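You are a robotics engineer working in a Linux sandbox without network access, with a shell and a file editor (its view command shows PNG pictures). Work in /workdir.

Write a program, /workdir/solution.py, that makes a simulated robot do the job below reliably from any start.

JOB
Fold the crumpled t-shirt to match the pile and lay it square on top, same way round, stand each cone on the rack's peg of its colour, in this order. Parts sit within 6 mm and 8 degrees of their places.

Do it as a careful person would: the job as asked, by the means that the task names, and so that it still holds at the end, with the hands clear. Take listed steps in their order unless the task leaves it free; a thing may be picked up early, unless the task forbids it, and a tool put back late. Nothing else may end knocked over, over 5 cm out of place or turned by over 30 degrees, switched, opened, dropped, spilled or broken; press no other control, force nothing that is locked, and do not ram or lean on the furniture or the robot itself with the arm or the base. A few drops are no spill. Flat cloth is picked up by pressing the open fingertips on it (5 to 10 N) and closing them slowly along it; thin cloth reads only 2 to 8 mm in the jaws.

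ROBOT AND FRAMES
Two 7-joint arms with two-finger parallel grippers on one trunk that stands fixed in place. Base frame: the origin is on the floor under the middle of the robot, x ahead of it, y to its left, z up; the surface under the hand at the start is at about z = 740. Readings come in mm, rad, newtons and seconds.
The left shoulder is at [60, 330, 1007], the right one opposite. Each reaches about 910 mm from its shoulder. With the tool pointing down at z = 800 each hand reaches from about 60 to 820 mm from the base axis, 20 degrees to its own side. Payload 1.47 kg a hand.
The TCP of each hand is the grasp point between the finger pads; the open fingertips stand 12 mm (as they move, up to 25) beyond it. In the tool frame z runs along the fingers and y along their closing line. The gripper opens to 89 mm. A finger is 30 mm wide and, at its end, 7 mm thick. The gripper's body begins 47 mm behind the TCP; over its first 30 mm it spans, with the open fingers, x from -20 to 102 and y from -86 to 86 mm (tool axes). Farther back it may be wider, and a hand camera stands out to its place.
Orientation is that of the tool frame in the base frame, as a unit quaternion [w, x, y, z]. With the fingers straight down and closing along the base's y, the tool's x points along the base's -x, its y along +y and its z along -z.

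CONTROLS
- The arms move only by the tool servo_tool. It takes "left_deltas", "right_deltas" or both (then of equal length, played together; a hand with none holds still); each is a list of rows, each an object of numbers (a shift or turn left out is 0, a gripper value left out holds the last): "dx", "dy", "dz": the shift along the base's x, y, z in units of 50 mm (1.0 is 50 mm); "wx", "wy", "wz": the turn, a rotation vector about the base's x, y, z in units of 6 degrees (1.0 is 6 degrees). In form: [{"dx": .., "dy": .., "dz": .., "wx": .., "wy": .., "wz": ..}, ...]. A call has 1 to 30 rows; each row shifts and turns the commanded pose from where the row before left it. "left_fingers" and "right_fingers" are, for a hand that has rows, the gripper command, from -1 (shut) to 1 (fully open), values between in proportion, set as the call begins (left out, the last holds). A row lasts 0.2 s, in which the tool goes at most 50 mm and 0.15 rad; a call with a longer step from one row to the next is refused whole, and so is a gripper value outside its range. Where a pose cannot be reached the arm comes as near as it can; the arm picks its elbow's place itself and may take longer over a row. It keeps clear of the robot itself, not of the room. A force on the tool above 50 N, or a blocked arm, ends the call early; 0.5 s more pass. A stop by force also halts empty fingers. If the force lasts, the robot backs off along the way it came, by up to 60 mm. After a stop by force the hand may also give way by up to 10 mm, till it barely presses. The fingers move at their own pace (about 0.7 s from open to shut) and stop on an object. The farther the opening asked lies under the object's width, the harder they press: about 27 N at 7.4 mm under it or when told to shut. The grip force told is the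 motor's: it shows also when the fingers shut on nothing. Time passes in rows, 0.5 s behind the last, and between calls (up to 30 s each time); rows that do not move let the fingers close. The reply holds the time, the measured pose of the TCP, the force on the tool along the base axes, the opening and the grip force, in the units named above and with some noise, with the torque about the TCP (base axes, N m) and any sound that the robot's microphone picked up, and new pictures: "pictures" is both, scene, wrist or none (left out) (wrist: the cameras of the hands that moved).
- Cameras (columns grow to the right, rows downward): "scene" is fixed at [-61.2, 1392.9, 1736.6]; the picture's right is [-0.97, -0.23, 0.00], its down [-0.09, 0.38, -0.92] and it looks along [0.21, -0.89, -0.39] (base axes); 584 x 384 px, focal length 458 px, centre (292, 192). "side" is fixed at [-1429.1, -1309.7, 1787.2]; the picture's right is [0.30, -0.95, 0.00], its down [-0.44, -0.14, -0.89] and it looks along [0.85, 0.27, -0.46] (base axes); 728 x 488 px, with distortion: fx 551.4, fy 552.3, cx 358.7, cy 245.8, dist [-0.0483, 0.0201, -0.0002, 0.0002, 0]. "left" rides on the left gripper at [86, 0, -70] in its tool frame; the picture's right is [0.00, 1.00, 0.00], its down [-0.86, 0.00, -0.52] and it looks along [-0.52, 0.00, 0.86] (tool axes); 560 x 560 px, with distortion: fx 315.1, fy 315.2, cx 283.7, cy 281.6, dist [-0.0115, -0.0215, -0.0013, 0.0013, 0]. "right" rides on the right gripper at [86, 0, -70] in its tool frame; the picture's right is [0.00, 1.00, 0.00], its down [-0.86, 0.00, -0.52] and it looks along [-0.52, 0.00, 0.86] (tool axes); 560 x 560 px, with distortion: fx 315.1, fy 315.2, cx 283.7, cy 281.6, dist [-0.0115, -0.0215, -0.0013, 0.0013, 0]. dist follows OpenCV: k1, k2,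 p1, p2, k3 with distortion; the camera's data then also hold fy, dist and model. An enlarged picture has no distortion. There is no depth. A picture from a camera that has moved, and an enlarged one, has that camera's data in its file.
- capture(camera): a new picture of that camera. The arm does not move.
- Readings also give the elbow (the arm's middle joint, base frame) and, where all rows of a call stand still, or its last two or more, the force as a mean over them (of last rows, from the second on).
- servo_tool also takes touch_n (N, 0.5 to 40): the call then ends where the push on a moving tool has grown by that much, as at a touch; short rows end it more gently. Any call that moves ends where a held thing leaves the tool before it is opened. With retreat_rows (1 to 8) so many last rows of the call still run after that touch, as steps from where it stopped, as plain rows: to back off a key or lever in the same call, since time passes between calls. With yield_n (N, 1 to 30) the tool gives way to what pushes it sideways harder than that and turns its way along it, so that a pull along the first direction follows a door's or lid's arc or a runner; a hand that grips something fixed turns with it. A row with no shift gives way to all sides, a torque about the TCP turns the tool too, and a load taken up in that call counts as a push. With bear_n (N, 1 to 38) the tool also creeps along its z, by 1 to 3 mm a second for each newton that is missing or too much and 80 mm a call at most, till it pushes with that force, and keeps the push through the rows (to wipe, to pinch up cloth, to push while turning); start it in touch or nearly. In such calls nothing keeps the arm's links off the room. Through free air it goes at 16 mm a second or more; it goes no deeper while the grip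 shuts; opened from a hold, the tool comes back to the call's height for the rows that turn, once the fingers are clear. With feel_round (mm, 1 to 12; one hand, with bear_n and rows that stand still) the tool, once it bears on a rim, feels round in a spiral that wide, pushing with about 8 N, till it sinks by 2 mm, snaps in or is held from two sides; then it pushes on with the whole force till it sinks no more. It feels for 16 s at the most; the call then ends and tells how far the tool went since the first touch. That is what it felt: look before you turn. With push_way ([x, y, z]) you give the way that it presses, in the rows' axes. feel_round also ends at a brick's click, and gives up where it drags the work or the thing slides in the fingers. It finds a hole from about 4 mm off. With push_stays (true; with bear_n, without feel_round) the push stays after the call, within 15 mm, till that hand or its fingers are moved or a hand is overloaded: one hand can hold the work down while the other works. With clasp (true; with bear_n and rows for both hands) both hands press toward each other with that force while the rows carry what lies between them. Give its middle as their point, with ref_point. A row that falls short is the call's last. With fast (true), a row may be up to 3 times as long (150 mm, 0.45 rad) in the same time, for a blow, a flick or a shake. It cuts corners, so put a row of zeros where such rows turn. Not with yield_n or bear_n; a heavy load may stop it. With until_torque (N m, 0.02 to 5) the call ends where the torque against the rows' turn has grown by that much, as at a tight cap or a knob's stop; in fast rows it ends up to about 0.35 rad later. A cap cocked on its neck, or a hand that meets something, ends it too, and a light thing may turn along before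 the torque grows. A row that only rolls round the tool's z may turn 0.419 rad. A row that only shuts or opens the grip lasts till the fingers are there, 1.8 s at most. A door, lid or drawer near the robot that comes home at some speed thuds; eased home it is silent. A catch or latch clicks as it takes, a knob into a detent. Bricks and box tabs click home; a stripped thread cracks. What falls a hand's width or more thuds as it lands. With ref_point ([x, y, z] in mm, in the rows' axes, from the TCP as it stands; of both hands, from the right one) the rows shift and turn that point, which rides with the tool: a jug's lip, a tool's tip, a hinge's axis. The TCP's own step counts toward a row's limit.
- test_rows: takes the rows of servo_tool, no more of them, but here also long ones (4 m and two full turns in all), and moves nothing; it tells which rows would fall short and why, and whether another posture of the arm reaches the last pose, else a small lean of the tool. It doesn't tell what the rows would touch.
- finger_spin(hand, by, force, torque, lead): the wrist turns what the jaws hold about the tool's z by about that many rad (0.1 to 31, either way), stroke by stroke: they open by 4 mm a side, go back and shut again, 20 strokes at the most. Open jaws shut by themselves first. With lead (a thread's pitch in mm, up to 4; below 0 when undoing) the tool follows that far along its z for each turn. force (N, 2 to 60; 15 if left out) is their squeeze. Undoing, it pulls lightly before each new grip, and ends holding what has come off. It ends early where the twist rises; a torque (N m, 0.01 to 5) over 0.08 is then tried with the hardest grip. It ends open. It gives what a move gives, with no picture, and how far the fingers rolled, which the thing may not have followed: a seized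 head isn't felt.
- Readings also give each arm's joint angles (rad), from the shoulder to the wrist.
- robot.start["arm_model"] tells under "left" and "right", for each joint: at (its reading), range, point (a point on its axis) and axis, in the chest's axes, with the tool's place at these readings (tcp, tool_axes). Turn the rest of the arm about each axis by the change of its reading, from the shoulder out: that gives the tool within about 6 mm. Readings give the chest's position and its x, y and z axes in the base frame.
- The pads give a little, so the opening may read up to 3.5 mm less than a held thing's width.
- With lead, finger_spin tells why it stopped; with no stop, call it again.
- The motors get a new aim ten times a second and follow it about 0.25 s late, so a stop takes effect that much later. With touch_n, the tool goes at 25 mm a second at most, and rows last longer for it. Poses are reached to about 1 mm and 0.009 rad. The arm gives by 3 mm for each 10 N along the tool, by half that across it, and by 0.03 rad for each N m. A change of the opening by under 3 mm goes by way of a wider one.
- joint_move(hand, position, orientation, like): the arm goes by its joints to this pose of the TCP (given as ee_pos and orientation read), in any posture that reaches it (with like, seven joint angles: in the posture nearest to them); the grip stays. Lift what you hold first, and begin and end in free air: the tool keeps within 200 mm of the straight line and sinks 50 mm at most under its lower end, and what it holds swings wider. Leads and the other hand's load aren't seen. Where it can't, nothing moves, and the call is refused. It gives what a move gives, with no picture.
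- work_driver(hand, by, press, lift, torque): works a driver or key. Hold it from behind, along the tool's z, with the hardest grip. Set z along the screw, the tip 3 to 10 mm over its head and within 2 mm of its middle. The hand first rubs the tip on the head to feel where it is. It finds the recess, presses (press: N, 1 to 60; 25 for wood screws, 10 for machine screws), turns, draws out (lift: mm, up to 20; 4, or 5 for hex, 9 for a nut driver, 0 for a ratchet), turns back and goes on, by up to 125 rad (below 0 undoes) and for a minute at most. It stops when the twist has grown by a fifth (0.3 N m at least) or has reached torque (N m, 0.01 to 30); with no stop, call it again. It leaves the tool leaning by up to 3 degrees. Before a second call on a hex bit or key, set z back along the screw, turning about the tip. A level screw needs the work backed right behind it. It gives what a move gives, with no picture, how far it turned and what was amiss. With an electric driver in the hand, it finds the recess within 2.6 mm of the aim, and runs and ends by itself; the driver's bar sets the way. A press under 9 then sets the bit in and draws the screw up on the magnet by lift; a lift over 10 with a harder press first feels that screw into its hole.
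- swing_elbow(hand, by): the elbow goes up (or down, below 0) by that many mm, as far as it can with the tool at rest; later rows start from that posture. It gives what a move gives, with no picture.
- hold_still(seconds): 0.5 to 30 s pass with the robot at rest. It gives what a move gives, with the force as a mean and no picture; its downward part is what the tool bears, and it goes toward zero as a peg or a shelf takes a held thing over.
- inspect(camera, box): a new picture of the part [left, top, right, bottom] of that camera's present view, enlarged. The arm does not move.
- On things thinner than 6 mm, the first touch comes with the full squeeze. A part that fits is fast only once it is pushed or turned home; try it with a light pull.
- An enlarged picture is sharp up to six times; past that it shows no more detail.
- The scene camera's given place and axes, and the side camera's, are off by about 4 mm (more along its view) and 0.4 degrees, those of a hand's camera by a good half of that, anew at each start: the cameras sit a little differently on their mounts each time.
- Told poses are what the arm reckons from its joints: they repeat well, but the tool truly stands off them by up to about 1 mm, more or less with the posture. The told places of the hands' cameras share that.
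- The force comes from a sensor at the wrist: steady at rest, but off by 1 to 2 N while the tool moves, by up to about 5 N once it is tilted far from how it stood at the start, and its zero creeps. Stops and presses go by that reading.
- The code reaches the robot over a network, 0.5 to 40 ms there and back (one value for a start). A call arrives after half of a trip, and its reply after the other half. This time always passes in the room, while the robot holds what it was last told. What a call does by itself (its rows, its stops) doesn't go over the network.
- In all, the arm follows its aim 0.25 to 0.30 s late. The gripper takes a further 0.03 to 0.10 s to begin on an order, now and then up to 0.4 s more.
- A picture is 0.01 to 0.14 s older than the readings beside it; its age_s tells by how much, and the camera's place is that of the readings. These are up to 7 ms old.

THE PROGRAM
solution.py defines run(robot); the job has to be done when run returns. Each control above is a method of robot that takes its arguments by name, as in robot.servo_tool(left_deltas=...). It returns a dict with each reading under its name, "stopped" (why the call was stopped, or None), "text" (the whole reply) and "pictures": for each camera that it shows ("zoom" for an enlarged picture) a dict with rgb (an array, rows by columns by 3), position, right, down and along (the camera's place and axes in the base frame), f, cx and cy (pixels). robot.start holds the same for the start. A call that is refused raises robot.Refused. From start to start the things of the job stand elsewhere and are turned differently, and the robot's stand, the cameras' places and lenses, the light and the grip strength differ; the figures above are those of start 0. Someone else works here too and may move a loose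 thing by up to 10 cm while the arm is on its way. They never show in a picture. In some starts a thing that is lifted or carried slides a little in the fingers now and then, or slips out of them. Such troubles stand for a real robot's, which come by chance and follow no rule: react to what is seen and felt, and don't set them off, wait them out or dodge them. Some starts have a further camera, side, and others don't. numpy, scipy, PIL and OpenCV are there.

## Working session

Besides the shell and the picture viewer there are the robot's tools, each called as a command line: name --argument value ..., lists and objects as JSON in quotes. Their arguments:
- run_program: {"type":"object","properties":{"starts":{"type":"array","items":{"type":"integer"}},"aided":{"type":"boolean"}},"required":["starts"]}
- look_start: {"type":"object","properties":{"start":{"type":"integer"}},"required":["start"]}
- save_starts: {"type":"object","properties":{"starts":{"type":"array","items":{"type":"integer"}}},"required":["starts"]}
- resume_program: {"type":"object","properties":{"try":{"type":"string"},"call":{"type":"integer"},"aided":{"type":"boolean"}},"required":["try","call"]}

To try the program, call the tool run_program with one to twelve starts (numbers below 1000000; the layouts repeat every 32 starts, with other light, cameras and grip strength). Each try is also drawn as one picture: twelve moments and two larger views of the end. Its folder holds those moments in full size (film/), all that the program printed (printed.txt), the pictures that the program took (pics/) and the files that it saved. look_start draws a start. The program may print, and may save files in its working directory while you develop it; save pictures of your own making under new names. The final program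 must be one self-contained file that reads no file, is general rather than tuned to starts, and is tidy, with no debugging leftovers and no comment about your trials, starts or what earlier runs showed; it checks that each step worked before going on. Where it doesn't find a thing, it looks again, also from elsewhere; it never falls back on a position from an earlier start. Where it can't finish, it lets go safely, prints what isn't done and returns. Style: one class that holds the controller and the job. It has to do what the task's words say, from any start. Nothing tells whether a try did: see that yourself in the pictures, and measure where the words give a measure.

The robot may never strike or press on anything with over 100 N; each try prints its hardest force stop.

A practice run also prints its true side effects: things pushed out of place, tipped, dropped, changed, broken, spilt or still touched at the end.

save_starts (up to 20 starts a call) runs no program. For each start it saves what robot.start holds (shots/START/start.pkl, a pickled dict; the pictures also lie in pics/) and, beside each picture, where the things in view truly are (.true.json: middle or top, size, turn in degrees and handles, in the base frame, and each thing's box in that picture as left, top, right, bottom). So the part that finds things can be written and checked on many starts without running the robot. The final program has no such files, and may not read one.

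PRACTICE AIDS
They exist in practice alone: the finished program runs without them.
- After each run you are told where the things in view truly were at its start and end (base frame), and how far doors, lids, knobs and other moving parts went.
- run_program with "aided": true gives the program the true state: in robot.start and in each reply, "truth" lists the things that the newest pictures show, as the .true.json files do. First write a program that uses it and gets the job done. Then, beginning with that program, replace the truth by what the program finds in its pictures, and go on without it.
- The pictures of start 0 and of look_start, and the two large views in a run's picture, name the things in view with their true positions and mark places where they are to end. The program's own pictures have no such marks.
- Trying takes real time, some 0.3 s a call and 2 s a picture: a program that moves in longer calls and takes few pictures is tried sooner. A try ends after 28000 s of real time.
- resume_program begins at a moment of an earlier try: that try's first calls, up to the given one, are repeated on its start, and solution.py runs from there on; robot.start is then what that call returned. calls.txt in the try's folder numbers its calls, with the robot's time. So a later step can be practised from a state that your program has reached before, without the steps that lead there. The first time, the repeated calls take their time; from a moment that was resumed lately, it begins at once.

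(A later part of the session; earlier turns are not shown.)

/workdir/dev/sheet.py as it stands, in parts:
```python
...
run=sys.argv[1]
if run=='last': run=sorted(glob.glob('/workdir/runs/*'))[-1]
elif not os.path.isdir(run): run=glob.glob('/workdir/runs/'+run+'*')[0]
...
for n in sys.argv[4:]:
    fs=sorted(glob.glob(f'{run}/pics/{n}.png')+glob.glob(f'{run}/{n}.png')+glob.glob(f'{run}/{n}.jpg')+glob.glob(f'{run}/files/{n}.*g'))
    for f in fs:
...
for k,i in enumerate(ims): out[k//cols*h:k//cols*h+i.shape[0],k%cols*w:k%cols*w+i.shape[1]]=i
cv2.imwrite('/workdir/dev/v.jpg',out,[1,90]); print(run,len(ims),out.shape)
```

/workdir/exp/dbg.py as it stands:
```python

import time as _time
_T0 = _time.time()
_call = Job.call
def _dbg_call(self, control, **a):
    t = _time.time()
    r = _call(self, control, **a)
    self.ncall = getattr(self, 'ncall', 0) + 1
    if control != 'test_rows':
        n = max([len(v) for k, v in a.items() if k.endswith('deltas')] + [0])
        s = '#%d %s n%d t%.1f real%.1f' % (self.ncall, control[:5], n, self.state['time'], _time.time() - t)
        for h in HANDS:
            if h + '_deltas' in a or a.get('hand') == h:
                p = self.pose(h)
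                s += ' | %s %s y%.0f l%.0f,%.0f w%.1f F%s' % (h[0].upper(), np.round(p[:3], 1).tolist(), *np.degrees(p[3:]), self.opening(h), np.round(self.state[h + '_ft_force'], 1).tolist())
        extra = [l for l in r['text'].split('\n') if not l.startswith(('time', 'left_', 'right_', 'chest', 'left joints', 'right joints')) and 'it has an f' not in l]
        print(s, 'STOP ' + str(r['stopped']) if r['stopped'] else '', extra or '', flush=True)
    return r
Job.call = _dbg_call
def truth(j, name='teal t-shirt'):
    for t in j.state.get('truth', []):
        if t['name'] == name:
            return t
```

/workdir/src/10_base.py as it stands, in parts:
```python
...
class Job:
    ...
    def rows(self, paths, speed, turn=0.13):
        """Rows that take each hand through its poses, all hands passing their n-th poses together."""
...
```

run_program --starts '[0,1,2,4,8,9]' --aided true

```text
start 0: the program ran to its end; ended at 125 s after 55 calls; force stops 0; side effects: none; picture: runs/007_start0/film.png
truly, at the start (base frame, mm): teal t-shirt middle [755.0, 465.0, 772.0], its own corners (two of the hem, then the upper outer ends) [[677.0, 475.0, 741.0], [749.0, 470.0, 741.0], [786.0, 359.0, 741.0], [715.0, 550.0, 741.0]], the middle of its top edge [834.0, 428.0, 745.0], 21% lying open; peg rack middle [604.0, -311.0, 768.0], turned -151.0 degrees; batch thread cone middle [505.0, -545.0, 782.0], turned -40.0 degrees; batch thread cone middle [346.0, -458.0, 788.0], turned 17.0 degrees; batch thread cone middle [376.0, -222.0, 782.0], turned 9.0 degrees; batch thread cone middle [310.0, -146.0, 782.0], turned -31.0 degrees; batch thread cone middle [306.0, -356.0, 788.0], turned -132.0 degrees; folded teal t-shirt middle [410.0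, 373.0, 798.0], turned -91.0 degrees; folded teal t-shirt middle [414.0, 366.0, 777.0], turned -90.0 degrees; folded teal t-shirt middle [415.0, 374.0, 756.0], turned -93.0 degrees; t-shirt board middle [414.0, 372.0, 743.0], turned -92.0 degrees; thread board middle [368.0, -372.0, 743.0], turned -83.0 degrees
truly, at the end (base frame, mm): teal t-shirt middle [570.0, -37.0, 752.0], its own corners (two of the hem, then the upper outer ends) [[691.0, 43.0, 755.0], [658.0, -92.0, 761.0], [476.0, -154.0, 751.0], [504.0, -50.0, 751.0]], the middle of its top edge [408.0, -127.0, 745.0], 40% lying open; peg rack middle [604.0, -311.0, 768.0], turned -151.0 degrees; batch thread cone middle [505.0, -545.0, 782.0], turned -40.0 degrees; batch thread cone middle [346.0, -458.0, 788.0], turned 17.0 degrees; batch thread cone middle [376.0, -222.0, 782.0], turned 9.0 degrees; batch thread cone middle [310.0, -146.0, 782.0], turned -31.0 degrees; batch thread cone middle [306.0, -356.0, 788.0], turned -132.0 degrees; thread board middle [368.0, -372.0, 743.0], turned -83.0 degrees
truly, parts that move: mailer left front ear turns from 90 (shut) to 0 (open) degrees: -0 at the start, -0 to -0 on the way, -0 at the end; mailer front wall turns from 90 (shut) to 0 (open) degrees: 0 at the start, 0 to 0 on the way, 0 at the end; mailer right front ear turns from 90 (shut) to 0 (open) degrees: -0 at the start, -0 to -0 on the way, -0 at the end
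 F[0.5, -0.2, 1.4]  
#34 servo n1 t80.2 real6.1 | R [448.5, -62.5, 768.4] y-168 l0,0 w40.4 F[-1.1, -0.5, 5.3]  
#35 servo n1 t85.7 real48.8 | R [449.9, -62.1, 769.4] y-168 l0,0 w7.2 F[-1.2, -0.5, 7.1]  
#36 servo n4 t87.8 real19.3 | R [462.6, -136.8, 774.7] y-168 l0,-0 w6.8 F[0.0, 0.0, -0.2]  
#37 servo n1 t88.7 real7.4 | R [462.4, -135.6, 774.6] y-168 l0,-0 w30.0 F[0.0, -0.6, -0.3]  
#38 servo n5 t90.2 real7.3 | R [449.7, -161.9, 949.4] y-180 l0,-0 w30.0 F[-0.1, -0.2, -0.7]  
#39 servo n8 t93.7 real3.0 | L [444.4, 71.6, 1190.0] y180 l15,0 w88.8 F[0.3, -0.5, 0.0] | R [379.7, -311.7, 1050.7] y-180 l-0,-0 w30.0 F[0.2, -0.3, -0.4]  
#40 inspe n0 t93.7 real1.8  
d_sleeves (508.0, 68.5) {'own_corners': [[682.0, 53.0, 763.0], [676.0, -109.0, 771.0], [455.0, -156.0, 748.0], [503.0, -55.0, 752.0]], 'neck': [398.0, -120.0, 751.0], 'lies_open': 0.43, 'top_z': 785.0}
#41 servo n7 t96.4 real2.7 | L [450.1, 296.4, 950.0] y180 l-0,-0 w88.8 F[0.3, 0.0, 0.0] | R [449.9, -162.1, 950.1] y-180 l-0,0 w30.0 F[0.2, -0.4, -0.7]  
#42 servo n8 t99.3 real5.3 | L [655.7, 153.8, 768.9] y192 l0,-0 w40.0 F[0.2, -0.1, 0.0]  
#43 servo n1 t100.0 real1.3 | L [654.8, 153.2, 765.6] y192 l0,-0 w40.0 F[0.2, 0.0, 0.2]  
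#44 servo n1 t102.0 real1.7 | L [655.8, 153.6, 764.4] y192 l0,-0 w0.0 F[0.2, 0.0, 0.1]  
#45 servo n4 t103.4 real6.0 | L [667.0, 97.3, 778.5] y192 l-0,0 w0.0 F[0.4, 0.2, 1.0]  
#46 servo n1 t104.5 real12.1 | L [666.7, 98.6, 779.3] y192 l0,0 w30.0 F[0.2, 0.3, 0.9]  
#47 servo n9 t107.6 real12.4 | L [450.0, 298.2, 949.5] y180 l-0,0 w30.0 F[0.3, -0.1, 0.2]  
#48 servo n7 t109.6 real5.8 | R [632.4, -92.9, 768.5] y-169 l-0,0 w40.0 F[0.3, 0.1, 1.7]  
#49 servo n1 t110.3 real5.1 | R [632.5, -92.8, 768.0] y-169 l0,0 w40.0 F[0.1, -0.6, 3.7]  
#50 servo n1 t115.8 real37.4 | R [633.1, -92.8, 768.8] y-169 l-0,-0 w6.0 F[-0.5, -0.6, 4.9]  
#51 servo n4 t117.1 real14.2 | R [619.7, -38.3, 776.5] y-169 l0,-0 w4.8 F[-0.7, -0.9, 1.8]  
#52 servo n1 t119.0 real10.8 | R [619.4, -37.6, 775.0] y-169 l0,-0 w29.6 F[0.0, -0.8, 1.0]  
#53 servo n7 t121.7 real7.3 | R [450.9, -160.4, 949.7] y-180 l-0,-0 w29.6 F[0.1, -0.2, -0.2]  
#54 servo n8 t125.0 real2.2 | L [443.8, 68.8, 1189.8] y180 l16,0 w88.8 F[0.1, -0.2, 0.2] | R [380.3, -312.0, 1050.0] y-180 l0,0 w29.6 F[0.0, 0.0, -0.5]  
#55 inspe n0 t125.0 real1.6  
e_flaps (508.0, 68.5) {'own_corners': [[691.0, 43.0, 755.0], [658.0, -92.0, 761.0], [476.0, -154.0, 751.0], [504.0, -50.0, 751.0]], 'neck': [408.0, -127.0, 745.0], 'lies_open': 0.4, 'top_z': 783.0}

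start 1: the program ran to its end; ended at 94 s after 41 calls; force stops 2, the hardest at 66 N; side effects: child tee is still touched; picture: runs/007_start1/film.png
truly, at the start (base frame, mm): teal t-shirt middle [686.0, 506.0, 772.0], its own corners (two of the hem, then the upper outer ends) [[607.0, 517.0, 741.0], [680.0, 511.0, 741.0], [715.0, 399.0, 741.0], [647.0, 592.0, 741.0]], the middle of its top edge [763.0, 467.0, 745.0], 21% lying open; peg rack middle [551.0, -276.0, 768.0], turned -137.0 degrees; batch thread cone middle [236.0, -291.0, 786.0], turned 62.0 degrees; batch thread cone middle [270.0, -145.0, 782.0], turned -52.0 degrees; batch thread cone middle [311.0, -154.0, 756.0], turned 4.0 degrees; batch thread cone middle [364.0, -531.0, 782.0], turned 146.0 degrees; batch thread cone middle [279.0, -499.0, 755.0], turned 179.0 degrees; thread board middle [317.0, -325.0, 743.0], turned -90.0 degrees; folded teal t-shirt middle [360.0, 468.0, 798.0], turned -85.0 degrees; folded teal t-shirt middle [366.0, 467.0, 777.0], turned -84.0 degrees; folded teal t-shirt middle [364.0, 469.0, 756.0], turned -86.0 degrees; t-shirt board middle [364.0, 468.0, 743.0], turned -85.0 degrees
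truly, at the end (base frame, mm): teal t-shirt middle [388.0, 60.0, 882.0], its own corners (two of the hem, then the upper outer ends) [[373.0, 72.0, 1172.0], [384.0, 72.0, 872.0], [459.0, -10.0, 741.0], [429.0, 126.0, 839.0]], the middle of its top edge [391.0, 45.0, 742.0], 13% lying open; peg rack middle [551.0, -276.0, 768.0], turned -137.0 degrees; batch thread cone middle [236.0, -291.0, 786.0], turned 62.0 degrees; batch thread cone middle [270.0, -145.0, 782.0], turned -52.0 degrees; batch thread cone middle [311.0, -154.0, 756.0], turned 4.0 degrees; batch thread cone middle [364.0, -531.0, 782.0], turned 146.0 degrees; batch thread cone middle [279.0, -499.0, 755.0], turned 179.0 degrees; thread board middle [317.0, -325.0, 743.0], turned -90.0 degrees
L [445.5, 161.8, 771.2] y112 l-0,-0 w40.6 F[-0.5, -0.4, 7.9]  
#29 servo n1 t70.9 real8.4 | L [445.1, 161.8, 771.1] y112 l-0,-0 w41.0 F[-0.7, -0.7, 7.7]  
#30 servo n1 t72.6 real19.9 | L [444.9, 161.3, 771.9] y112 l-0,-0 w7.0 F[-0.6, -0.8, 8.0]  
#31 servo n18 t73.6 real12.6 | L [443.5, 157.5, 772.5] y112 l1,-0 w6.6 F[-0.9, 0.2, 3.8] STOP stopped in row 3 (left hand): the force on the tool passed its limit at 58 N (the readings are from after the stop); the commanded pose is now the measured one ['stops so far: 1, the hardest at 58 N', 'stopped in row 3 (left hand): the force on the tool passed its limit at 58 N (the readings are from after the stop); the commanded pose is now the measured one']
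#32 servo n1 t75.7 real26.0 | L [445.0, 157.2, 773.5] y112 l1,-1 w29.6 F[0.5, 0.1, 1.4]  ['stops so far: 1, the hardest at 58 N']
#33 servo n11 t79.2 real26.0 | L [450.6, 348.3, 945.0] y180 l-0,0 w30.0 F[0.0, -0.4, -0.4]  ['stops so far: 1, the hardest at 58 N']
#34 servo n16 t83.0 real23.2 | R [413.7, -23.7, 768.6] y-68 l0,-0 w40.2 F[0.2, 0.0, 0.7]  ['stops so far: 1, the hardest at 58 N']
#35 servo n1 t83.7 real7.3 | R [413.8, -23.5, 767.8] y-68 l0,0 w40.2 F[-0.6, -0.1, 3.4]  ['stops so far: 1, the hardest at 58 N']
#36 servo n1 t84.9 real10.5 | R [415.6, -22.6, 768.4] y-68 l0,0 w3.1 F[1.4, 0.6, 4.1]  ['stops so far: 1, the hardest at 58 N']
#37 servo n10 t86.0 real10.0 | R [442.4, -5.5, 768.0] y-68 l1,1 w3.1 F[0.2, 0.8, 6.5] STOP stopped in row 3 (right hand): the force on the tool passed its limit at 66 N (the readings are from after the stop); the commanded pose is now the measured one ['stops so far: 2, the hardest at 66 N', 'stopped in row 3 (right hand): the force on the tool passed its limit at 66 N (the readings are from after the stop); the commanded pose is now the measured one']
#38 servo n1 t87.2 real8.3 | R [442.0, -6.1, 767.6] y-68 l1,2 w30.4 F[-0.4, 0.2, 4.2]  ['stops so far: 2, the hardest at 66 N']
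#39 servo n17 t91.1 real24.1 | R [449.1, -114.7, 948.8] y-180 l0,0 w30.4 F[0.3, 0.3, 0.1]  ['stops so far: 2, the hardest at 66 N']
#40 servo n9 t93.9 real13.9 | L [393.3, 115.9, 1189.8] y180 l16,0 w88.5 F[0.6, -1.2, -0.9] | R [380.1, -263.7, 1049.0] y-180 l-0,0 w30.4 F[0.1, 0.0, -0.4]  ['stops so far: 2, the hardest at 66 N']
#41 inspe n0 t93.9 real1.2  
d_sleeves (457.0, 116.5) {'own_corners': [[373.0, 72.0, 1172.0], [384.0, 70.0, 872.0], [459.0, -10.0, 741.0], [428.0, 124.0, 838.0]], 'neck': [391.0, 45.0, 742.0], 'lies_open': 0.13, 'top_z': 1182.0}

start 2: the program ran to its end; ended at 122 s after 55 calls; force stops 0; side effects: none; picture: runs/007_start2/film.png
truly, at the start (base frame, mm): teal t-shirt middle [720.0, 318.0, 772.0], its own corners (two of the hem, then the upper outer ends) [[642.0, 335.0, 741.0], [715.0, 324.0, 741.0], [742.0, 210.0, 741.0], [687.0, 407.0, 741.0]], the middle of its top edge [795.0, 275.0, 745.0], 21% lying open; peg rack middle [626.0, -434.0, 768.0], turned 99.0 degrees; batch thread cone middle [393.0, -318.0, 782.0], turned 147.0 degrees; batch thread cone middle [270.0, -353.0, 782.0], turned -171.0 degrees; batch thread cone middle [404.0, -633.0, 782.0], turned 167.0 degrees; batch thread cone middle [473.0, -441.0, 782.0], turned -50.0 degrees; batch thread cone middle [493.0, -349.0, 782.0], turned -179.0 degrees; folded teal t-shirt middle [428.0, 299.0, 798.0], turned -93.0 degrees; folded teal t-shirt middle [431.0, 290.0, 777.0], turned -92.0 degrees; folded teal t-shirt middle [432.0, 299.0, 756.0], turned -94.0 degrees; thread board middle [367.0, -475.0, 743.0], turned -90.0 degrees; t-shirt board middle [432.0, 297.0, 743.0], turned -93.0 degrees
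truly, at the end (base frame, mm): teal t-shirt middle [436.0, 166.0, 755.0], its own corners (two of the hem, then the upper outer ends) [[645.0, 120.0, 751.0], [403.0, 250.0, 795.0], [345.0, 40.0, 755.0], [393.0, 241.0, 761.0]], the middle of its top edge [325.0, 196.0, 741.0], 32% lying open; peg rack middle [626.0, -434.0, 768.0], turned 99.0 degrees; batch thread cone middle [393.0, -318.0, 782.0], turned 147.0 degrees; batch thread cone middle [270.0, -353.0, 782.0], turned -171.0 degrees; batch thread cone middle [404.0, -633.0, 782.0], turned 167.0 degrees; batch thread cone middle [473.0, -441.0, 782.0], turned -50.0 degrees; batch thread cone middle [493.0, -349.0, 782.0], turned -179.0 degrees; thread board middle [367.0, -475.0, 743.0], turned -90.0 degrees
truly, parts that move: mailer front wall turns from 90 (shut) to 0 (open) degrees: 0 at the start, 0 to 0 on the way, 0 at the end; mailer right front ear turns from 90 (shut) to 0 (open) degrees: -0 at the start, -0 to -0 on the way, -0 at the end
.1, 0.1]  
#34 servo n1 t84.5 real1.5 | R [411.9, -75.5, 764.3] y-163 l0,-0 w40.4 F[-0.4, -0.2, 0.0]  
#35 servo n1 t85.7 real1.1 | R [411.9, -75.5, 764.3] y-163 l0,-0 w0.0 F[-0.4, 0.0, -0.1]  
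#36 servo n7 t87.7 real5.7 | R [385.6, 7.4, 778.1] y-163 l0,-0 w0.0 F[-0.3, 0.2, -0.2]  
#37 servo n1 t88.8 real9.7 | R [385.3, 7.0, 778.8] y-163 l-0,-0 w30.0 F[-0.3, -0.3, -0.1]  
#38 servo n9 t92.0 real9.6 | R [450.2, -282.7, 949.3] y-180 l0,0 w30.0 F[-0.6, -0.2, -0.3]  
#39 servo n8 t95.4 real4.8 | L [443.6, -53.1, 1189.9] y180 l15,-0 w88.8 F[0.1, 0.0, -0.2] | R [380.4, -434.5, 1050.0] y-180 l0,-0 w30.0 F[0.0, -0.1, -0.2]  
#40 inspe n0 t95.4 real1.4  
d_sleeves (507.0, -54.5) {'own_corners': [[680.0, 136.0, 764.0], [407.0, 198.0, 770.0], [380.0, -38.0, 755.0], [402.0, 208.0, 753.0]], 'neck': [349.0, 117.0, 742.0], 'lies_open': 0.37, 'top_z': 792.0}
#41 servo n7 t98.3 real2.5 | L [449.2, 175.7, 949.5] y180 l0,0 w88.8 F[-0.2, 0.0, 0.0] | R [450.0, -285.7, 949.9] y-180 l0,-0 w30.0 F[-0.5, -0.1, -0.3]  
#42 servo n5 t99.9 real7.7 | L [405.5, 112.6, 771.3] y197 l-0,-0 w41.2 F[-1.8, 0.5, 8.2]  
#43 servo n1 t100.7 real9.2 | L [405.3, 112.8, 771.6] y197 l0,-0 w40.0 F[-1.3, 0.1, 7.5]  
#44 servo n1 t102.5 real24.6 | L [406.3, 112.5, 773.5] y197 l0,-0 w8.4 F[-0.4, -0.2, 10.2]  
#45 servo n4 t103.8 real18.7 | L [380.4, 190.1, 774.9] y197 l0,-0 w7.9 F[0.5, -1.7, 3.7]  
#46 servo n1 t105.9 real18.4 | L [380.9, 188.9, 775.8] y197 l0,-0 w29.5 F[0.1, 0.1, 0.9]  
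#47 servo n5 t107.6 real10.1 | L [448.7, 178.4, 947.7] y180 l-0,0 w30.0 F[0.0, 0.0, -0.4]  
#48 servo n12 t110.6 real4.8 | R [668.3, 87.7, 768.8] y-163 l13,9 w40.0 F[0.9, 0.9, 2.0]  
#49 servo n1 t111.4 real2.9 | R [668.2, 88.0, 768.7] y-163 l13,9 w40.4 F[-2.6, -1.5, 6.0]  
#50 servo n1 t112.4 real3.2 | R [668.8, 87.0, 767.4] y-163 l13,9 w0.0 F[-0.3, -2.6, 5.9]  
#51 servo n4 t113.8 real3.1 | R [691.1, 12.8, 773.9] y-163 l11,6 w0.0 F[-0.2, -0.2, -0.3]  
#52 servo n1 t115.0 real2.4 | R [691.2, 13.8, 775.4] y-163 l10,6 w30.0 F[-0.6, 0.3, -0.3]  
#53 servo n11 t118.6 real4.4 | R [451.3, -283.6, 949.7] y-180 l-0,-0 w30.0 F[-0.7, -0.1, -0.1]  
#54 servo n9 t121.6 real2.3 | L [443.0, -54.7, 1189.9] y180 l15,-0 w88.8 F[0.2, 0.0, -0.1] | R [379.1, -434.7, 1049.9] y-180 l0,-0 w30.0 F[-0.4, -0.2, -0.1]  
#55 inspe n0 t121.6 real1.3  
e_flaps (507.0, -54.5) {'own_corners': [[645.0, 120.0, 751.0], [403.0, 250.0, 795.0], [345.0, 40.0, 755.0], [393.0, 241.0, 761.0]], 'neck': [325.0, 196.0, 741.0], 'lies_open': 0.32, 'top_z': 807.0}

start 4: the program ran to its end; ended at 98 s after 41 calls; force stops 0; side effects: none; picture: runs/007_start4/film.png
truly, at the start (base frame, mm): teal t-shirt middle [712.0, 161.0, 772.0], its own corners (two of the hem, then the upper outer ends) [[633.0, 172.0, 741.0], [706.0, 165.0, 741.0], [740.0, 54.0, 741.0], [673.0, 247.0, 741.0]], the middle of its top edge [789.0, 122.0, 745.0], 21% lying open; peg rack middle [580.0, -593.0, 768.0], turned -171.0 degrees; batch thread cone middle [502.0, -792.0, 782.0], turned 77.0 degrees; batch thread cone middle [338.0, -487.0, 782.0], turned 120.0 degrees; batch thread cone middle [397.0, -636.0, 788.0], turned 99.0 degrees; batch thread cone middle [366.0, -846.0, 782.0], turned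 157.0 degrees; batch thread cone middle [430.0, -732.0, 788.0], turned 46.0 degrees; folded teal t-shirt middle [421.0, 113.0, 798.0], turned -84.0 degrees; folded teal t-shirt middle [427.0, 112.0, 777.0], turned -83.0 degrees; folded teal t-shirt middle [425.0, 114.0, 756.0], turned -85.0 degrees; t-shirt board middle [425.0, 113.0, 743.0], turned -84.0 degrees; thread board middle [378.0, -679.0, 743.0], turned -95.0 degrees
truly, at the end (base frame, mm): teal t-shirt middle [574.0, -236.0, 751.0], its own corners (two of the hem, then the upper outer ends) [[706.0, -105.0, 754.0], [682.0, -309.0, 760.0], [477.0, -275.0, 750.0], [468.0, -184.0, 769.0]], the middle of its top edge [392.0, -254.0, 744.0], 47% lying open; peg rack middle [580.0, -593.0, 768.0], turned -171.0 degrees; batch thread cone middle [502.0, -792.0, 782.0], turned 77.0 degrees; batch thread cone middle [338.0, -487.0, 782.0], turned 120.0 degrees; batch thread cone middle [397.0, -636.0, 788.0], turned 99.0 degrees; batch thread cone middle [366.0, -846.0, 782.0], turned 157.0 degrees; batch thread cone middle [430.0, -732.0, 788.0], turned 46.0 degrees; folded teal t-shirt middle [421.0, 113.0, 798.0], turned -84.0 degrees; folded teal t-shirt middle [427.0, 112.0, 777.0], turned -83.0 degrees; folded teal t-shirt middle [425.0, 114.0, 756.0], turned -85.0 degrees; t-shirt board middle [425.0, 113.0, 743.0], turned -84.0 degrees
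truly, parts that move: mailer left front ear turns from 90 (shut) to 0 (open) degrees: -0 at the start, -0 to -0 on the way, -0 at the end; mailer front wall turns from 90 (shut) to 0 (open) degrees: 0 at the start, 0 to 0 on the way, 0 at the end; mailer right front ear turns from 90 (shut) to 0 (open) degrees: -0 at the start, -0 to -0 on the way, -0 at the end
.0]}
#22 servo n16 t64.3 real29.1 | L [703.5, -98.0, 770.2] y180 l23,-21 w3.1 F[0.1, -1.2, 1.9] | R [713.6, -358.4, 773.0] y-180 l-0,6 w3.7 F[-0.1, 0.7, 2.0]  
#23 servo n6 t66.3 real18.7 | L [702.4, -155.0, 773.6] y180 l30,-46 w3.1 F[1.3, -0.8, 0.9] | R [712.7, -302.8, 781.7] y-180 l-0,23 w3.7 F[0.4, 0.2, 0.7]  
#24 servo n1 t67.5 real13.3 | L [702.3, -155.4, 773.8] y180 l30,-46 w30.4 F[2.1, -1.1, 2.1] | R [712.7, -302.7, 781.8] y-180 l-0,23 w29.4 F[0.3, 0.2, 0.2]  
#25 servo n13 t71.0 real12.9 | L [379.9, 147.8, 1049.4] y180 l-0,0 w30.4 F[-0.4, 0.1, 0.3] | R [453.5, -231.7, 1189.6] y-180 l16,0 w88.7 F[0.9, -0.2, 0.4]  
#26 inspe n0 t71.0 real1.2  
c_lay2 (518.0, -232.0) {'own_corners': [[711.0, -121.0, 753.0], [692.0, -322.0, 755.0], [499.0, -442.0, 752.0], [459.0, -97.0, 763.0]], 'neck': [390.0, -256.0, 748.0], 'lies_open': 0.68, 'top_z': 783.0}
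#27 servo n7 t73.9 real2.6 | L [450.4, -0.9, 950.2] y180 l-0,-0 w30.4 F[-0.2, 0.0, 0.2] | R [451.0, -460.3, 951.3] y-180 l-0,-0 w88.7 F[0.2, -0.4, -0.1]  
#28 servo n6 t75.7 real4.4 | L [466.0, -119.4, 768.5] y186 l-0,0 w40.3 F[0.0, 0.0, 2.3]  
#29 servo n1 t76.5 real6.7 | L [466.1, -119.3, 768.3] y186 l0,-0 w40.3 F[0.2, -0.6, 3.8]  
#30 servo n1 t78.0 real12.7 | L [466.6, -119.1, 768.8] y186 l0,-0 w4.7 F[-0.1, 0.4, 5.4]  
#31 servo n5 t79.6 real14.2 | L [474.1, -195.0, 777.0] y186 l0,0 w4.7 F[-0.2, 0.8, 2.8]  
#32 servo n1 t80.6 real9.6 | L [474.2, -193.9, 775.6] y186 l0,0 w29.4 F[-0.5, -0.7, 1.6]  
#33 servo n7 t83.4 real11.1 | L [450.1, -3.6, 949.5] y180 l-0,0 w30.1 F[0.1, -0.3, 0.1]  
#34 servo n5 t85.0 real5.4 | R [501.9, -419.0, 768.9] y-174 l-0,0 w40.3 F[0.5, 0.7, 3.5]  
#35 servo n1 t85.7 real9.1 | R [502.3, -419.7, 768.0] y-174 l0,0 w40.3 F[-0.7, -0.1, 4.6]  
#36 servo n1 t87.9 real18.9 | R [502.4, -419.8, 769.3] y-174 l-0,0 w3.7 F[-0.5, -0.3, 6.2]  
#37 servo n10 t91.3 real29.4 | R [481.5, -250.9, 775.2] y-174 l0,0 w3.7 F[0.2, 0.5, 0.6]  
#38 servo n1 t92.3 real9.0 | R [481.4, -251.6, 774.7] y-174 l0,0 w29.4 F[-0.1, 0.3, 0.3]  
#39 servo n7 t95.1 real9.1 | R [449.6, -460.9, 950.5] y-180 l0,-0 w29.4 F[0.1, 0.0, -0.2]  
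#40 servo n8 t97.7 real2.8 | L [379.6, 148.0, 1051.0] y180 l0,-0 w30.1 F[-0.3, 0.2, 0.4] | R [454.1, -231.7, 1189.2] y-180 l15,0 w88.3 F[0.7, 0.0, -0.5]  
#41 inspe n0 t97.7 real1.6  
d_sleeves (518.0, -232.0) {'own_corners': [[706.0, -105.0, 754.0], [682.0, -309.0, 760.0], [477.0, -275.0, 750.0], [468.0, -184.0, 769.0]], 'neck': [392.0, -254.0, 744.0], 'lies_open': 0.47, 'top_z': 780.0}

start 8: the program ran to its end; ended at 114 s after 55 calls; force stops 0; side effects: none; picture: runs/007_start8/film.png
truly, at the start (base frame, mm): teal t-shirt middle [753.0, 407.0, 772.0], its own corners (two of the hem, then the upper outer ends) [[674.0, 396.0, 741.0], [746.0, 410.0, 741.0], [810.0, 312.0, 741.0], [693.0, 479.0, 741.0]], the middle of its top edge [838.0, 391.0, 745.0], 21% lying open; peg rack middle [670.0, -506.0, 768.0], turned -32.0 degrees; batch thread cone middle [465.0, -563.0, 782.0], turned 157.0 degrees; batch thread cone middle [392.0, -324.0, 788.0], turned -170.0 degrees; batch thread cone middle [438.0, -638.0, 782.0], turned 70.0 degrees; batch thread cone middle [527.0, -347.0, 782.0], turned -80.0 degrees; batch thread cone middle [369.0, -388.0, 788.0], turned 83.0 degrees; thread board middle [417.0, -425.0, 743.0], turned -90.0 degrees; folded teal t-shirt middle [457.0, 350.0, 798.0], turned -92.0 degrees; folded teal t-shirt middle [460.0, 342.0, 777.0], turned -91.0 degrees; folded teal t-shirt middle [461.0, 350.0, 756.0], turned -94.0 degrees; t-shirt board middle [461.0, 349.0, 743.0], turned -92.0 degrees
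truly, at the end (base frame, mm): teal t-shirt middle [620.0, -92.0, 750.0], its own corners (two of the hem, then the upper outer ends) [[724.0, 77.0, 748.0], [735.0, -98.0, 757.0], [473.0, -222.0, 743.0], [574.0, -72.0, 763.0]], the middle of its top edge [437.0, -116.0, 749.0], 51% lying open; peg rack middle [670.0, -506.0, 768.0], turned -32.0 degrees; batch thread cone middle [465.0, -563.0, 782.0], turned 157.0 degrees; batch thread cone middle [392.0, -324.0, 788.0], turned -170.0 degrees; batch thread cone middle [438.0, -638.0, 782.0], turned 70.0 degrees; batch thread cone middle [527.0, -347.0, 782.0], turned -80.0 degrees; batch thread cone middle [369.0, -388.0, 788.0], turned 83.0 degrees; thread board middle [417.0, -425.0, 743.0], turned -90.0 degrees
truly, parts that move: mailer front wall turns from 90 (shut) to 0 (open) degrees: 0 at the start, 0 to 0 on the way, 0 at the end; mailer right front ear turns from 90 (shut) to 0 (open) degrees: -0 at the start, -0 to -0 on the way, -0 at the end
0.0, -0.7]  
#34 servo n1 t76.7 real6.2 | R [482.3, -224.7, 765.8] y-162 l0,-0 w40.0 F[-0.7, 0.0, 1.4]  
#35 servo n3 t78.7 real14.2 | R [482.5, -225.3, 766.1] y-162 l0,-0 w2.0 F[-1.0, -0.3, 5.8]  
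#36 servo n4 t80.1 real10.0 | R [468.3, -189.1, 774.6] y-162 l-0,0 w2.0 F[0.0, -0.1, -0.8]  
#37 servo n1 t81.0 real5.2 | R [468.5, -189.0, 774.8] y-162 l-0,0 w30.0 F[-0.2, 0.2, -0.7]  
#38 servo n5 t82.6 real3.3 | R [449.6, -261.8, 949.9] y-180 l0,0 w30.0 F[-0.4, 0.3, -0.7]  
#39 servo n8 t85.6 real2.8 | L [493.6, -31.4, 1189.7] y180 l15,0 w88.8 F[0.4, 1.2, 0.5] | R [380.4, -412.0, 1050.6] y-180 l-0,-0 w30.0 F[-0.4, 0.4, -0.6]  
#40 inspe n0 t85.6 real1.4  
d_sleeves (557.0, -32.0) {'own_corners': [[724.0, 75.0, 742.0], [730.0, -121.0, 762.0], [464.0, -203.0, 743.0], [567.0, -71.0, 754.0]], 'neck': [436.0, -121.0, 747.0], 'lies_open': 0.5, 'top_z': 798.0}
#41 servo n7 t88.5 real2.5 | L [450.5, 196.9, 951.1] y180 l0,-0 w88.8 F[-0.1, -0.5, -0.2] | R [449.6, -263.5, 949.2] y-180 l-0,0 w30.0 F[-0.2, 0.1, -0.6]  
#42 servo n9 t91.0 real5.3 | L [698.4, 55.2, 767.3] y199 l4,-2 w39.6 F[0.2, 0.2, 0.2]  
#43 servo n1 t91.8 real9.1 | L [698.9, 54.8, 766.3] y199 l4,-2 w39.6 F[0.2, 0.3, 2.5]  
#44 servo n3 t93.8 real20.3 | L [699.1, 53.3, 767.6] y199 l4,-2 w2.4 F[-0.8, -0.2, 6.6]  
#45 servo n4 t96.0 real16.2 | L [695.5, 64.8, 772.8] y199 l3,-1 w2.4 F[0.0, -0.6, 0.2]  
#46 servo n1 t97.0 real7.0 | L [695.4, 65.1, 772.4] y199 l2,-1 w30.4 F[-0.3, 0.3, 0.0]  
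#47 servo n9 t99.5 real7.8 | L [449.3, 197.5, 949.4] y180 l0,-0 w30.4 F[0.0, 0.3, 0.1]  
#48 servo n9 t101.9 real6.4 | R [704.3, -125.3, 770.2] y-161 l0,0 w40.4 F[-0.9, 0.4, 6.5]  
#49 servo n1 t102.7 real6.6 | R [704.3, -125.0, 770.4] y-161 l0,0 w40.4 F[-1.4, -0.2, 5.2]  
#50 servo n3 t104.8 real23.1 | R [704.3, -122.8, 772.5] y-161 l1,1 w7.6 F[-0.7, 1.9, 6.9]  
#51 servo n4 t106.2 real13.6 | R [704.6, -136.2, 774.0] y-161 l0,-0 w7.6 F[-0.6, 1.3, 3.1]  
#52 servo n1 t109.0 real23.7 | R [705.9, -134.2, 774.6] y-161 l-0,-0 w29.6 F[-0.7, -0.4, -0.1]  
#53 servo n9 t111.5 real8.9 | R [446.7, -265.3, 946.8] y-180 l0,-0 w29.6 F[-0.4, 0.2, -0.8]  
#54 servo n8 t114.1 real2.2 | L [493.2, -31.6, 1190.0] y180 l15,0 w88.8 F[0.0, 1.3, 0.4] | R [379.7, -412.6, 1050.3] y-180 l0,-0 w29.6 F[-0.5, -0.1, -0.7]  
#55 inspe n0 t114.1 real1.2  
e_flaps (557.0, -32.0) {'own_corners': [[724.0, 77.0, 748.0], [735.0, -98.0, 757.0], [473.0, -222.0, 743.0], [574.0, -72.0, 763.0]], 'neck': [437.0, -116.0, 749.0], 'lies_open': 0.51, 'top_z': 784.0}

start 9: the program ran to its end; ended at 99 s after 41 calls; force stops 0; side effects: none; picture: runs/007_start9/film.png
truly, at the start (base frame, mm): teal t-shirt middle [648.0, 185.0, 772.0], its own corners (two of the hem, then the upper outer ends) [[569.0, 180.0, 741.0], [641.0, 188.0, 741.0], [697.0, 86.0, 741.0], [594.0, 262.0, 741.0]], the middle of its top edge [732.0, 161.0, 745.0], 20% lying open; peg rack middle [543.0, -518.0, 768.0], turned -130.0 degrees; batch thread cone middle [300.0, -502.0, 785.0], turned 106.0 degrees; batch thread cone middle [387.0, -506.0, 786.0], turned 4.0 degrees; batch thread cone middle [436.0, -683.0, 782.0], turned -24.0 degrees; batch thread cone middle [470.0, -840.0, 782.0], turned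 116.0 degrees; batch thread cone middle [218.0, -605.0, 782.0], turned 12.0 degrees; folded teal t-shirt middle [369.0, 164.0, 798.0], turned -85.0 degrees; folded teal t-shirt middle [376.0, 162.0, 777.0], turned -84.0 degrees; folded teal t-shirt middle [374.0, 165.0, 756.0], turned -86.0 degrees; t-shirt board middle [374.0, 163.0, 743.0], turned -85.0 degrees; thread board middle [317.0, -625.0, 743.0], turned -90.0 degrees
truly, at the end (base frame, mm): teal t-shirt middle [508.0, -192.0, 750.0], its own corners (two of the hem, then the upper outer ends) [[617.0, -87.0, 770.0], [624.0, -268.0, 767.0], [407.0, -206.0, 756.0], [404.0, -152.0, 757.0]], the middle of its top edge [317.0, -208.0, 742.0], 47% lying open; peg rack middle [543.0, -518.0, 768.0], turned -130.0 degrees; batch thread cone middle [300.0, -502.0, 785.0], turned 106.0 degrees; batch thread cone middle [387.0, -506.0, 786.0], turned 4.0 degrees; batch thread cone middle [436.0, -683.0, 782.0], turned -24.0 degrees; batch thread cone middle [470.0, -840.0, 782.0], turned 116.0 degrees; batch thread cone middle [218.0, -605.0, 782.0], turned 12.0 degrees; folded teal t-shirt middle [369.0, 164.0, 798.0], turned -85.0 degrees; folded teal t-shirt middle [376.0, 162.0, 777.0], turned -84.0 degrees; folded teal t-shirt middle [374.0, 165.0, 756.0], turned -86.0 degrees; t-shirt board middle [374.0, 163.0, 743.0], turned -85.0 degrees
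]}
#22 servo n16 t59.5 real36.2 | L [649.6, -60.4, 772.4] y180 l7,-10 w3.6 F[-0.4, -0.4, 0.7] | R [651.6, -316.3, 772.6] y-180 l0,6 w3.6 F[-0.2, 0.0, 0.6]  
#23 servo n6 t61.2 real15.8 | L [646.5, -115.3, 779.5] y180 l15,-34 w3.1 F[-0.2, 0.0, 0.7] | R [652.7, -259.6, 783.0] y-180 l-0,23 w3.6 F[1.0, -0.5, 1.1]  
#24 servo n1 t62.2 real8.1 | L [645.8, -116.5, 780.3] y180 l15,-34 w30.4 F[0.1, -0.4, 2.0] | R [652.4, -259.3, 782.4] y-180 l-0,23 w29.6 F[0.3, -0.4, 0.4]  
#25 servo n13 t65.7 real14.0 | L [379.7, 191.5, 1048.1] y180 l-0,-0 w30.4 F[-0.1, -0.2, -0.2] | R [392.7, -188.8, 1189.0] y-180 l16,0 w88.4 F[0.3, 0.0, 0.5]  
#26 inspe n0 t65.7 real1.5  
c_lay2 (457.0, -189.5) {'own_corners': [[626.0, -81.0, 760.0], [631.0, -301.0, 751.0], [431.0, -410.0, 752.0], [397.0, -26.0, 757.0]], 'neck': [315.0, -207.0, 746.0], 'lies_open': 0.75, 'top_z': 777.0}
#27 servo n8 t68.0 real2.4 | L [450.7, 39.6, 949.9] y180 l0,-0 w30.4 F[0.0, 0.2, -0.2] | R [450.4, -419.8, 950.1] y-180 l0,-0 w88.4 F[0.0, -0.4, -0.4]  
#28 servo n5 t70.3 real10.2 | L [403.1, -47.6, 769.0] y183 l0,0 w40.3 F[-0.2, -0.4, 2.0]  
#29 servo n1 t71.1 real5.1 | L [403.1, -47.9, 768.0] y183 l0,0 w40.3 F[-1.1, 0.1, 5.0]  
#30 servo n3 t73.8 real24.7 | L [404.2, -47.3, 769.0] y183 l0,0 w4.0 F[-1.1, 0.8, 7.5]  
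#31 servo n8 t76.0 real17.0 | L [409.1, -176.5, 776.1] y183 l-0,0 w4.0 F[0.3, 0.3, 0.9]  
#32 servo n1 t76.9 real8.5 | L [408.4, -177.0, 775.2] y183 l-0,-0 w30.0 F[-0.4, -0.5, 0.9]  
#33 servo n8 t79.9 real9.9 | L [449.8, 39.7, 950.1] y180 l-0,-0 w30.0 F[0.1, 0.1, -0.2]  
#34 servo n5 t81.4 real5.2 | R [434.6, -387.3, 767.9] y-177 l-0,-0 w39.9 F[0.2, 0.0, 0.5]  
#35 servo n1 t82.2 real8.2 | R [435.1, -387.4, 766.8] y-177 l0,-0 w39.9 F[-0.5, 0.0, 2.6]  
#36 servo n3 t88.1 real55.3 | R [436.7, -387.8, 767.6] y-177 l0,-0 w4.0 F[1.3, 0.1, 5.7]  
#37 servo n11 t91.0 real23.2 | R [423.6, -194.2, 775.0] y-177 l-0,-0 w3.6 F[0.5, -0.6, 0.9]  
#38 servo n1 t92.2 real9.5 | R [423.4, -194.2, 774.9] y-177 l-0,-0 w29.6 F[0.4, 0.0, 0.5]  
#39 servo n8 t95.2 real12.3 | R [449.9, -419.4, 950.1] y-180 l0,0 w29.6 F[-0.2, -0.3, -0.2]  
#40 servo n9 t98.9 real4.0 | L [379.9, 190.2, 1049.8] y180 l0,-0 w30.0 F[-0.3, 0.0, 0.0] | R [393.1, -191.1, 1190.0] y-180 l16,0 w88.4 F[0.2, -0.2, 0.3]  
#41 inspe n0 t98.9 real1.1  
d_sleeves (457.0, -189.5) {'own_corners': [[617.0, -87.0, 770.0], [624.0, -268.0, 767.0], [407.0, -206.0, 756.0], [404.0, -152.0, 757.0]], 'neck': [317.0, -208.0, 742.0], 'lies_open': 0.47, 'top_z': 788.0}
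```

```bash
cd /workdir; ls runs/007_start0
```

```text
a_drag.png
b_lay1.png
c_lay2.png
calls.txt
d_sleeves.png
e_flaps.png
film
film.png
pics
printed.txt
solution.py
```

```bash
cd /workdir
cat > dev/grid.py <<'E'
import sys,cv2,numpy as np,glob,os
# grid.py RUNPREFIX size name... : one row per start (T=1 env: one column per start)
runs=sorted(sum([glob.glob('/workdir/runs/'+p+'*') for p in sys.argv[1].split(',')],[]),key=lambda r:(r.split('/')[-1][:3],len(r),r)); size=int(sys.argv[2]); rows=[]
for run in runs:
    ims=[]
    for n in sys.argv[3:]:
        fs=sorted(glob.glob(f'{run}/pics/{n}.png')+glob.glob(f'{run}/{n}.png')+glob.glob(f'{run}/{n}.jpg'))
        for f in fs or [None]:
            o=np.zeros((size,size,3),np.uint8)
            if f:
                im=cv2.imread(f); s=size/max(im.shape[:2]); im=cv2.resize(im,None,fx=s,fy=s,interpolation=cv2.INTER_AREA if s<1 else cv2.INTER_CUBIC)
                o[:im.shape[0],:im.shape[1]]=im[:size,:size]; cv2.putText(o,run.split('start')[-1]+' '+os.path.basename(f)[:-4],(3,14),0,0.5,(0,255,255),1)
            ims.append(o)
    rows.append(ims)
n=max(map(len,rows)); rows=[r+[np.zeros((size,size,3),np.uint8)]*(n-len(r)) for r in rows]
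if os.environ.get('C'):
    c=int(os.environ['C']); f=sum(rows,[]); f+=[np.zeros((size,size,3),np.uint8)]*(-len(f)%c); rows=[f[i:i+c] for i in range(0,len(f),c)]
elif os.environ.get('T'): rows=list(zip(*rows))
out=np.vstack([np.hstack(r) for r in rows]); cv2.imwrite('/workdir/dev/v.jpg',out,[1,90]); print(out.shape)
E
T=1 python3 dev/grid.py 007 320 a_drag b_lay1 c_lay2 d_sleeves e_flaps
```

```text
(1600, 1920, 3)
```

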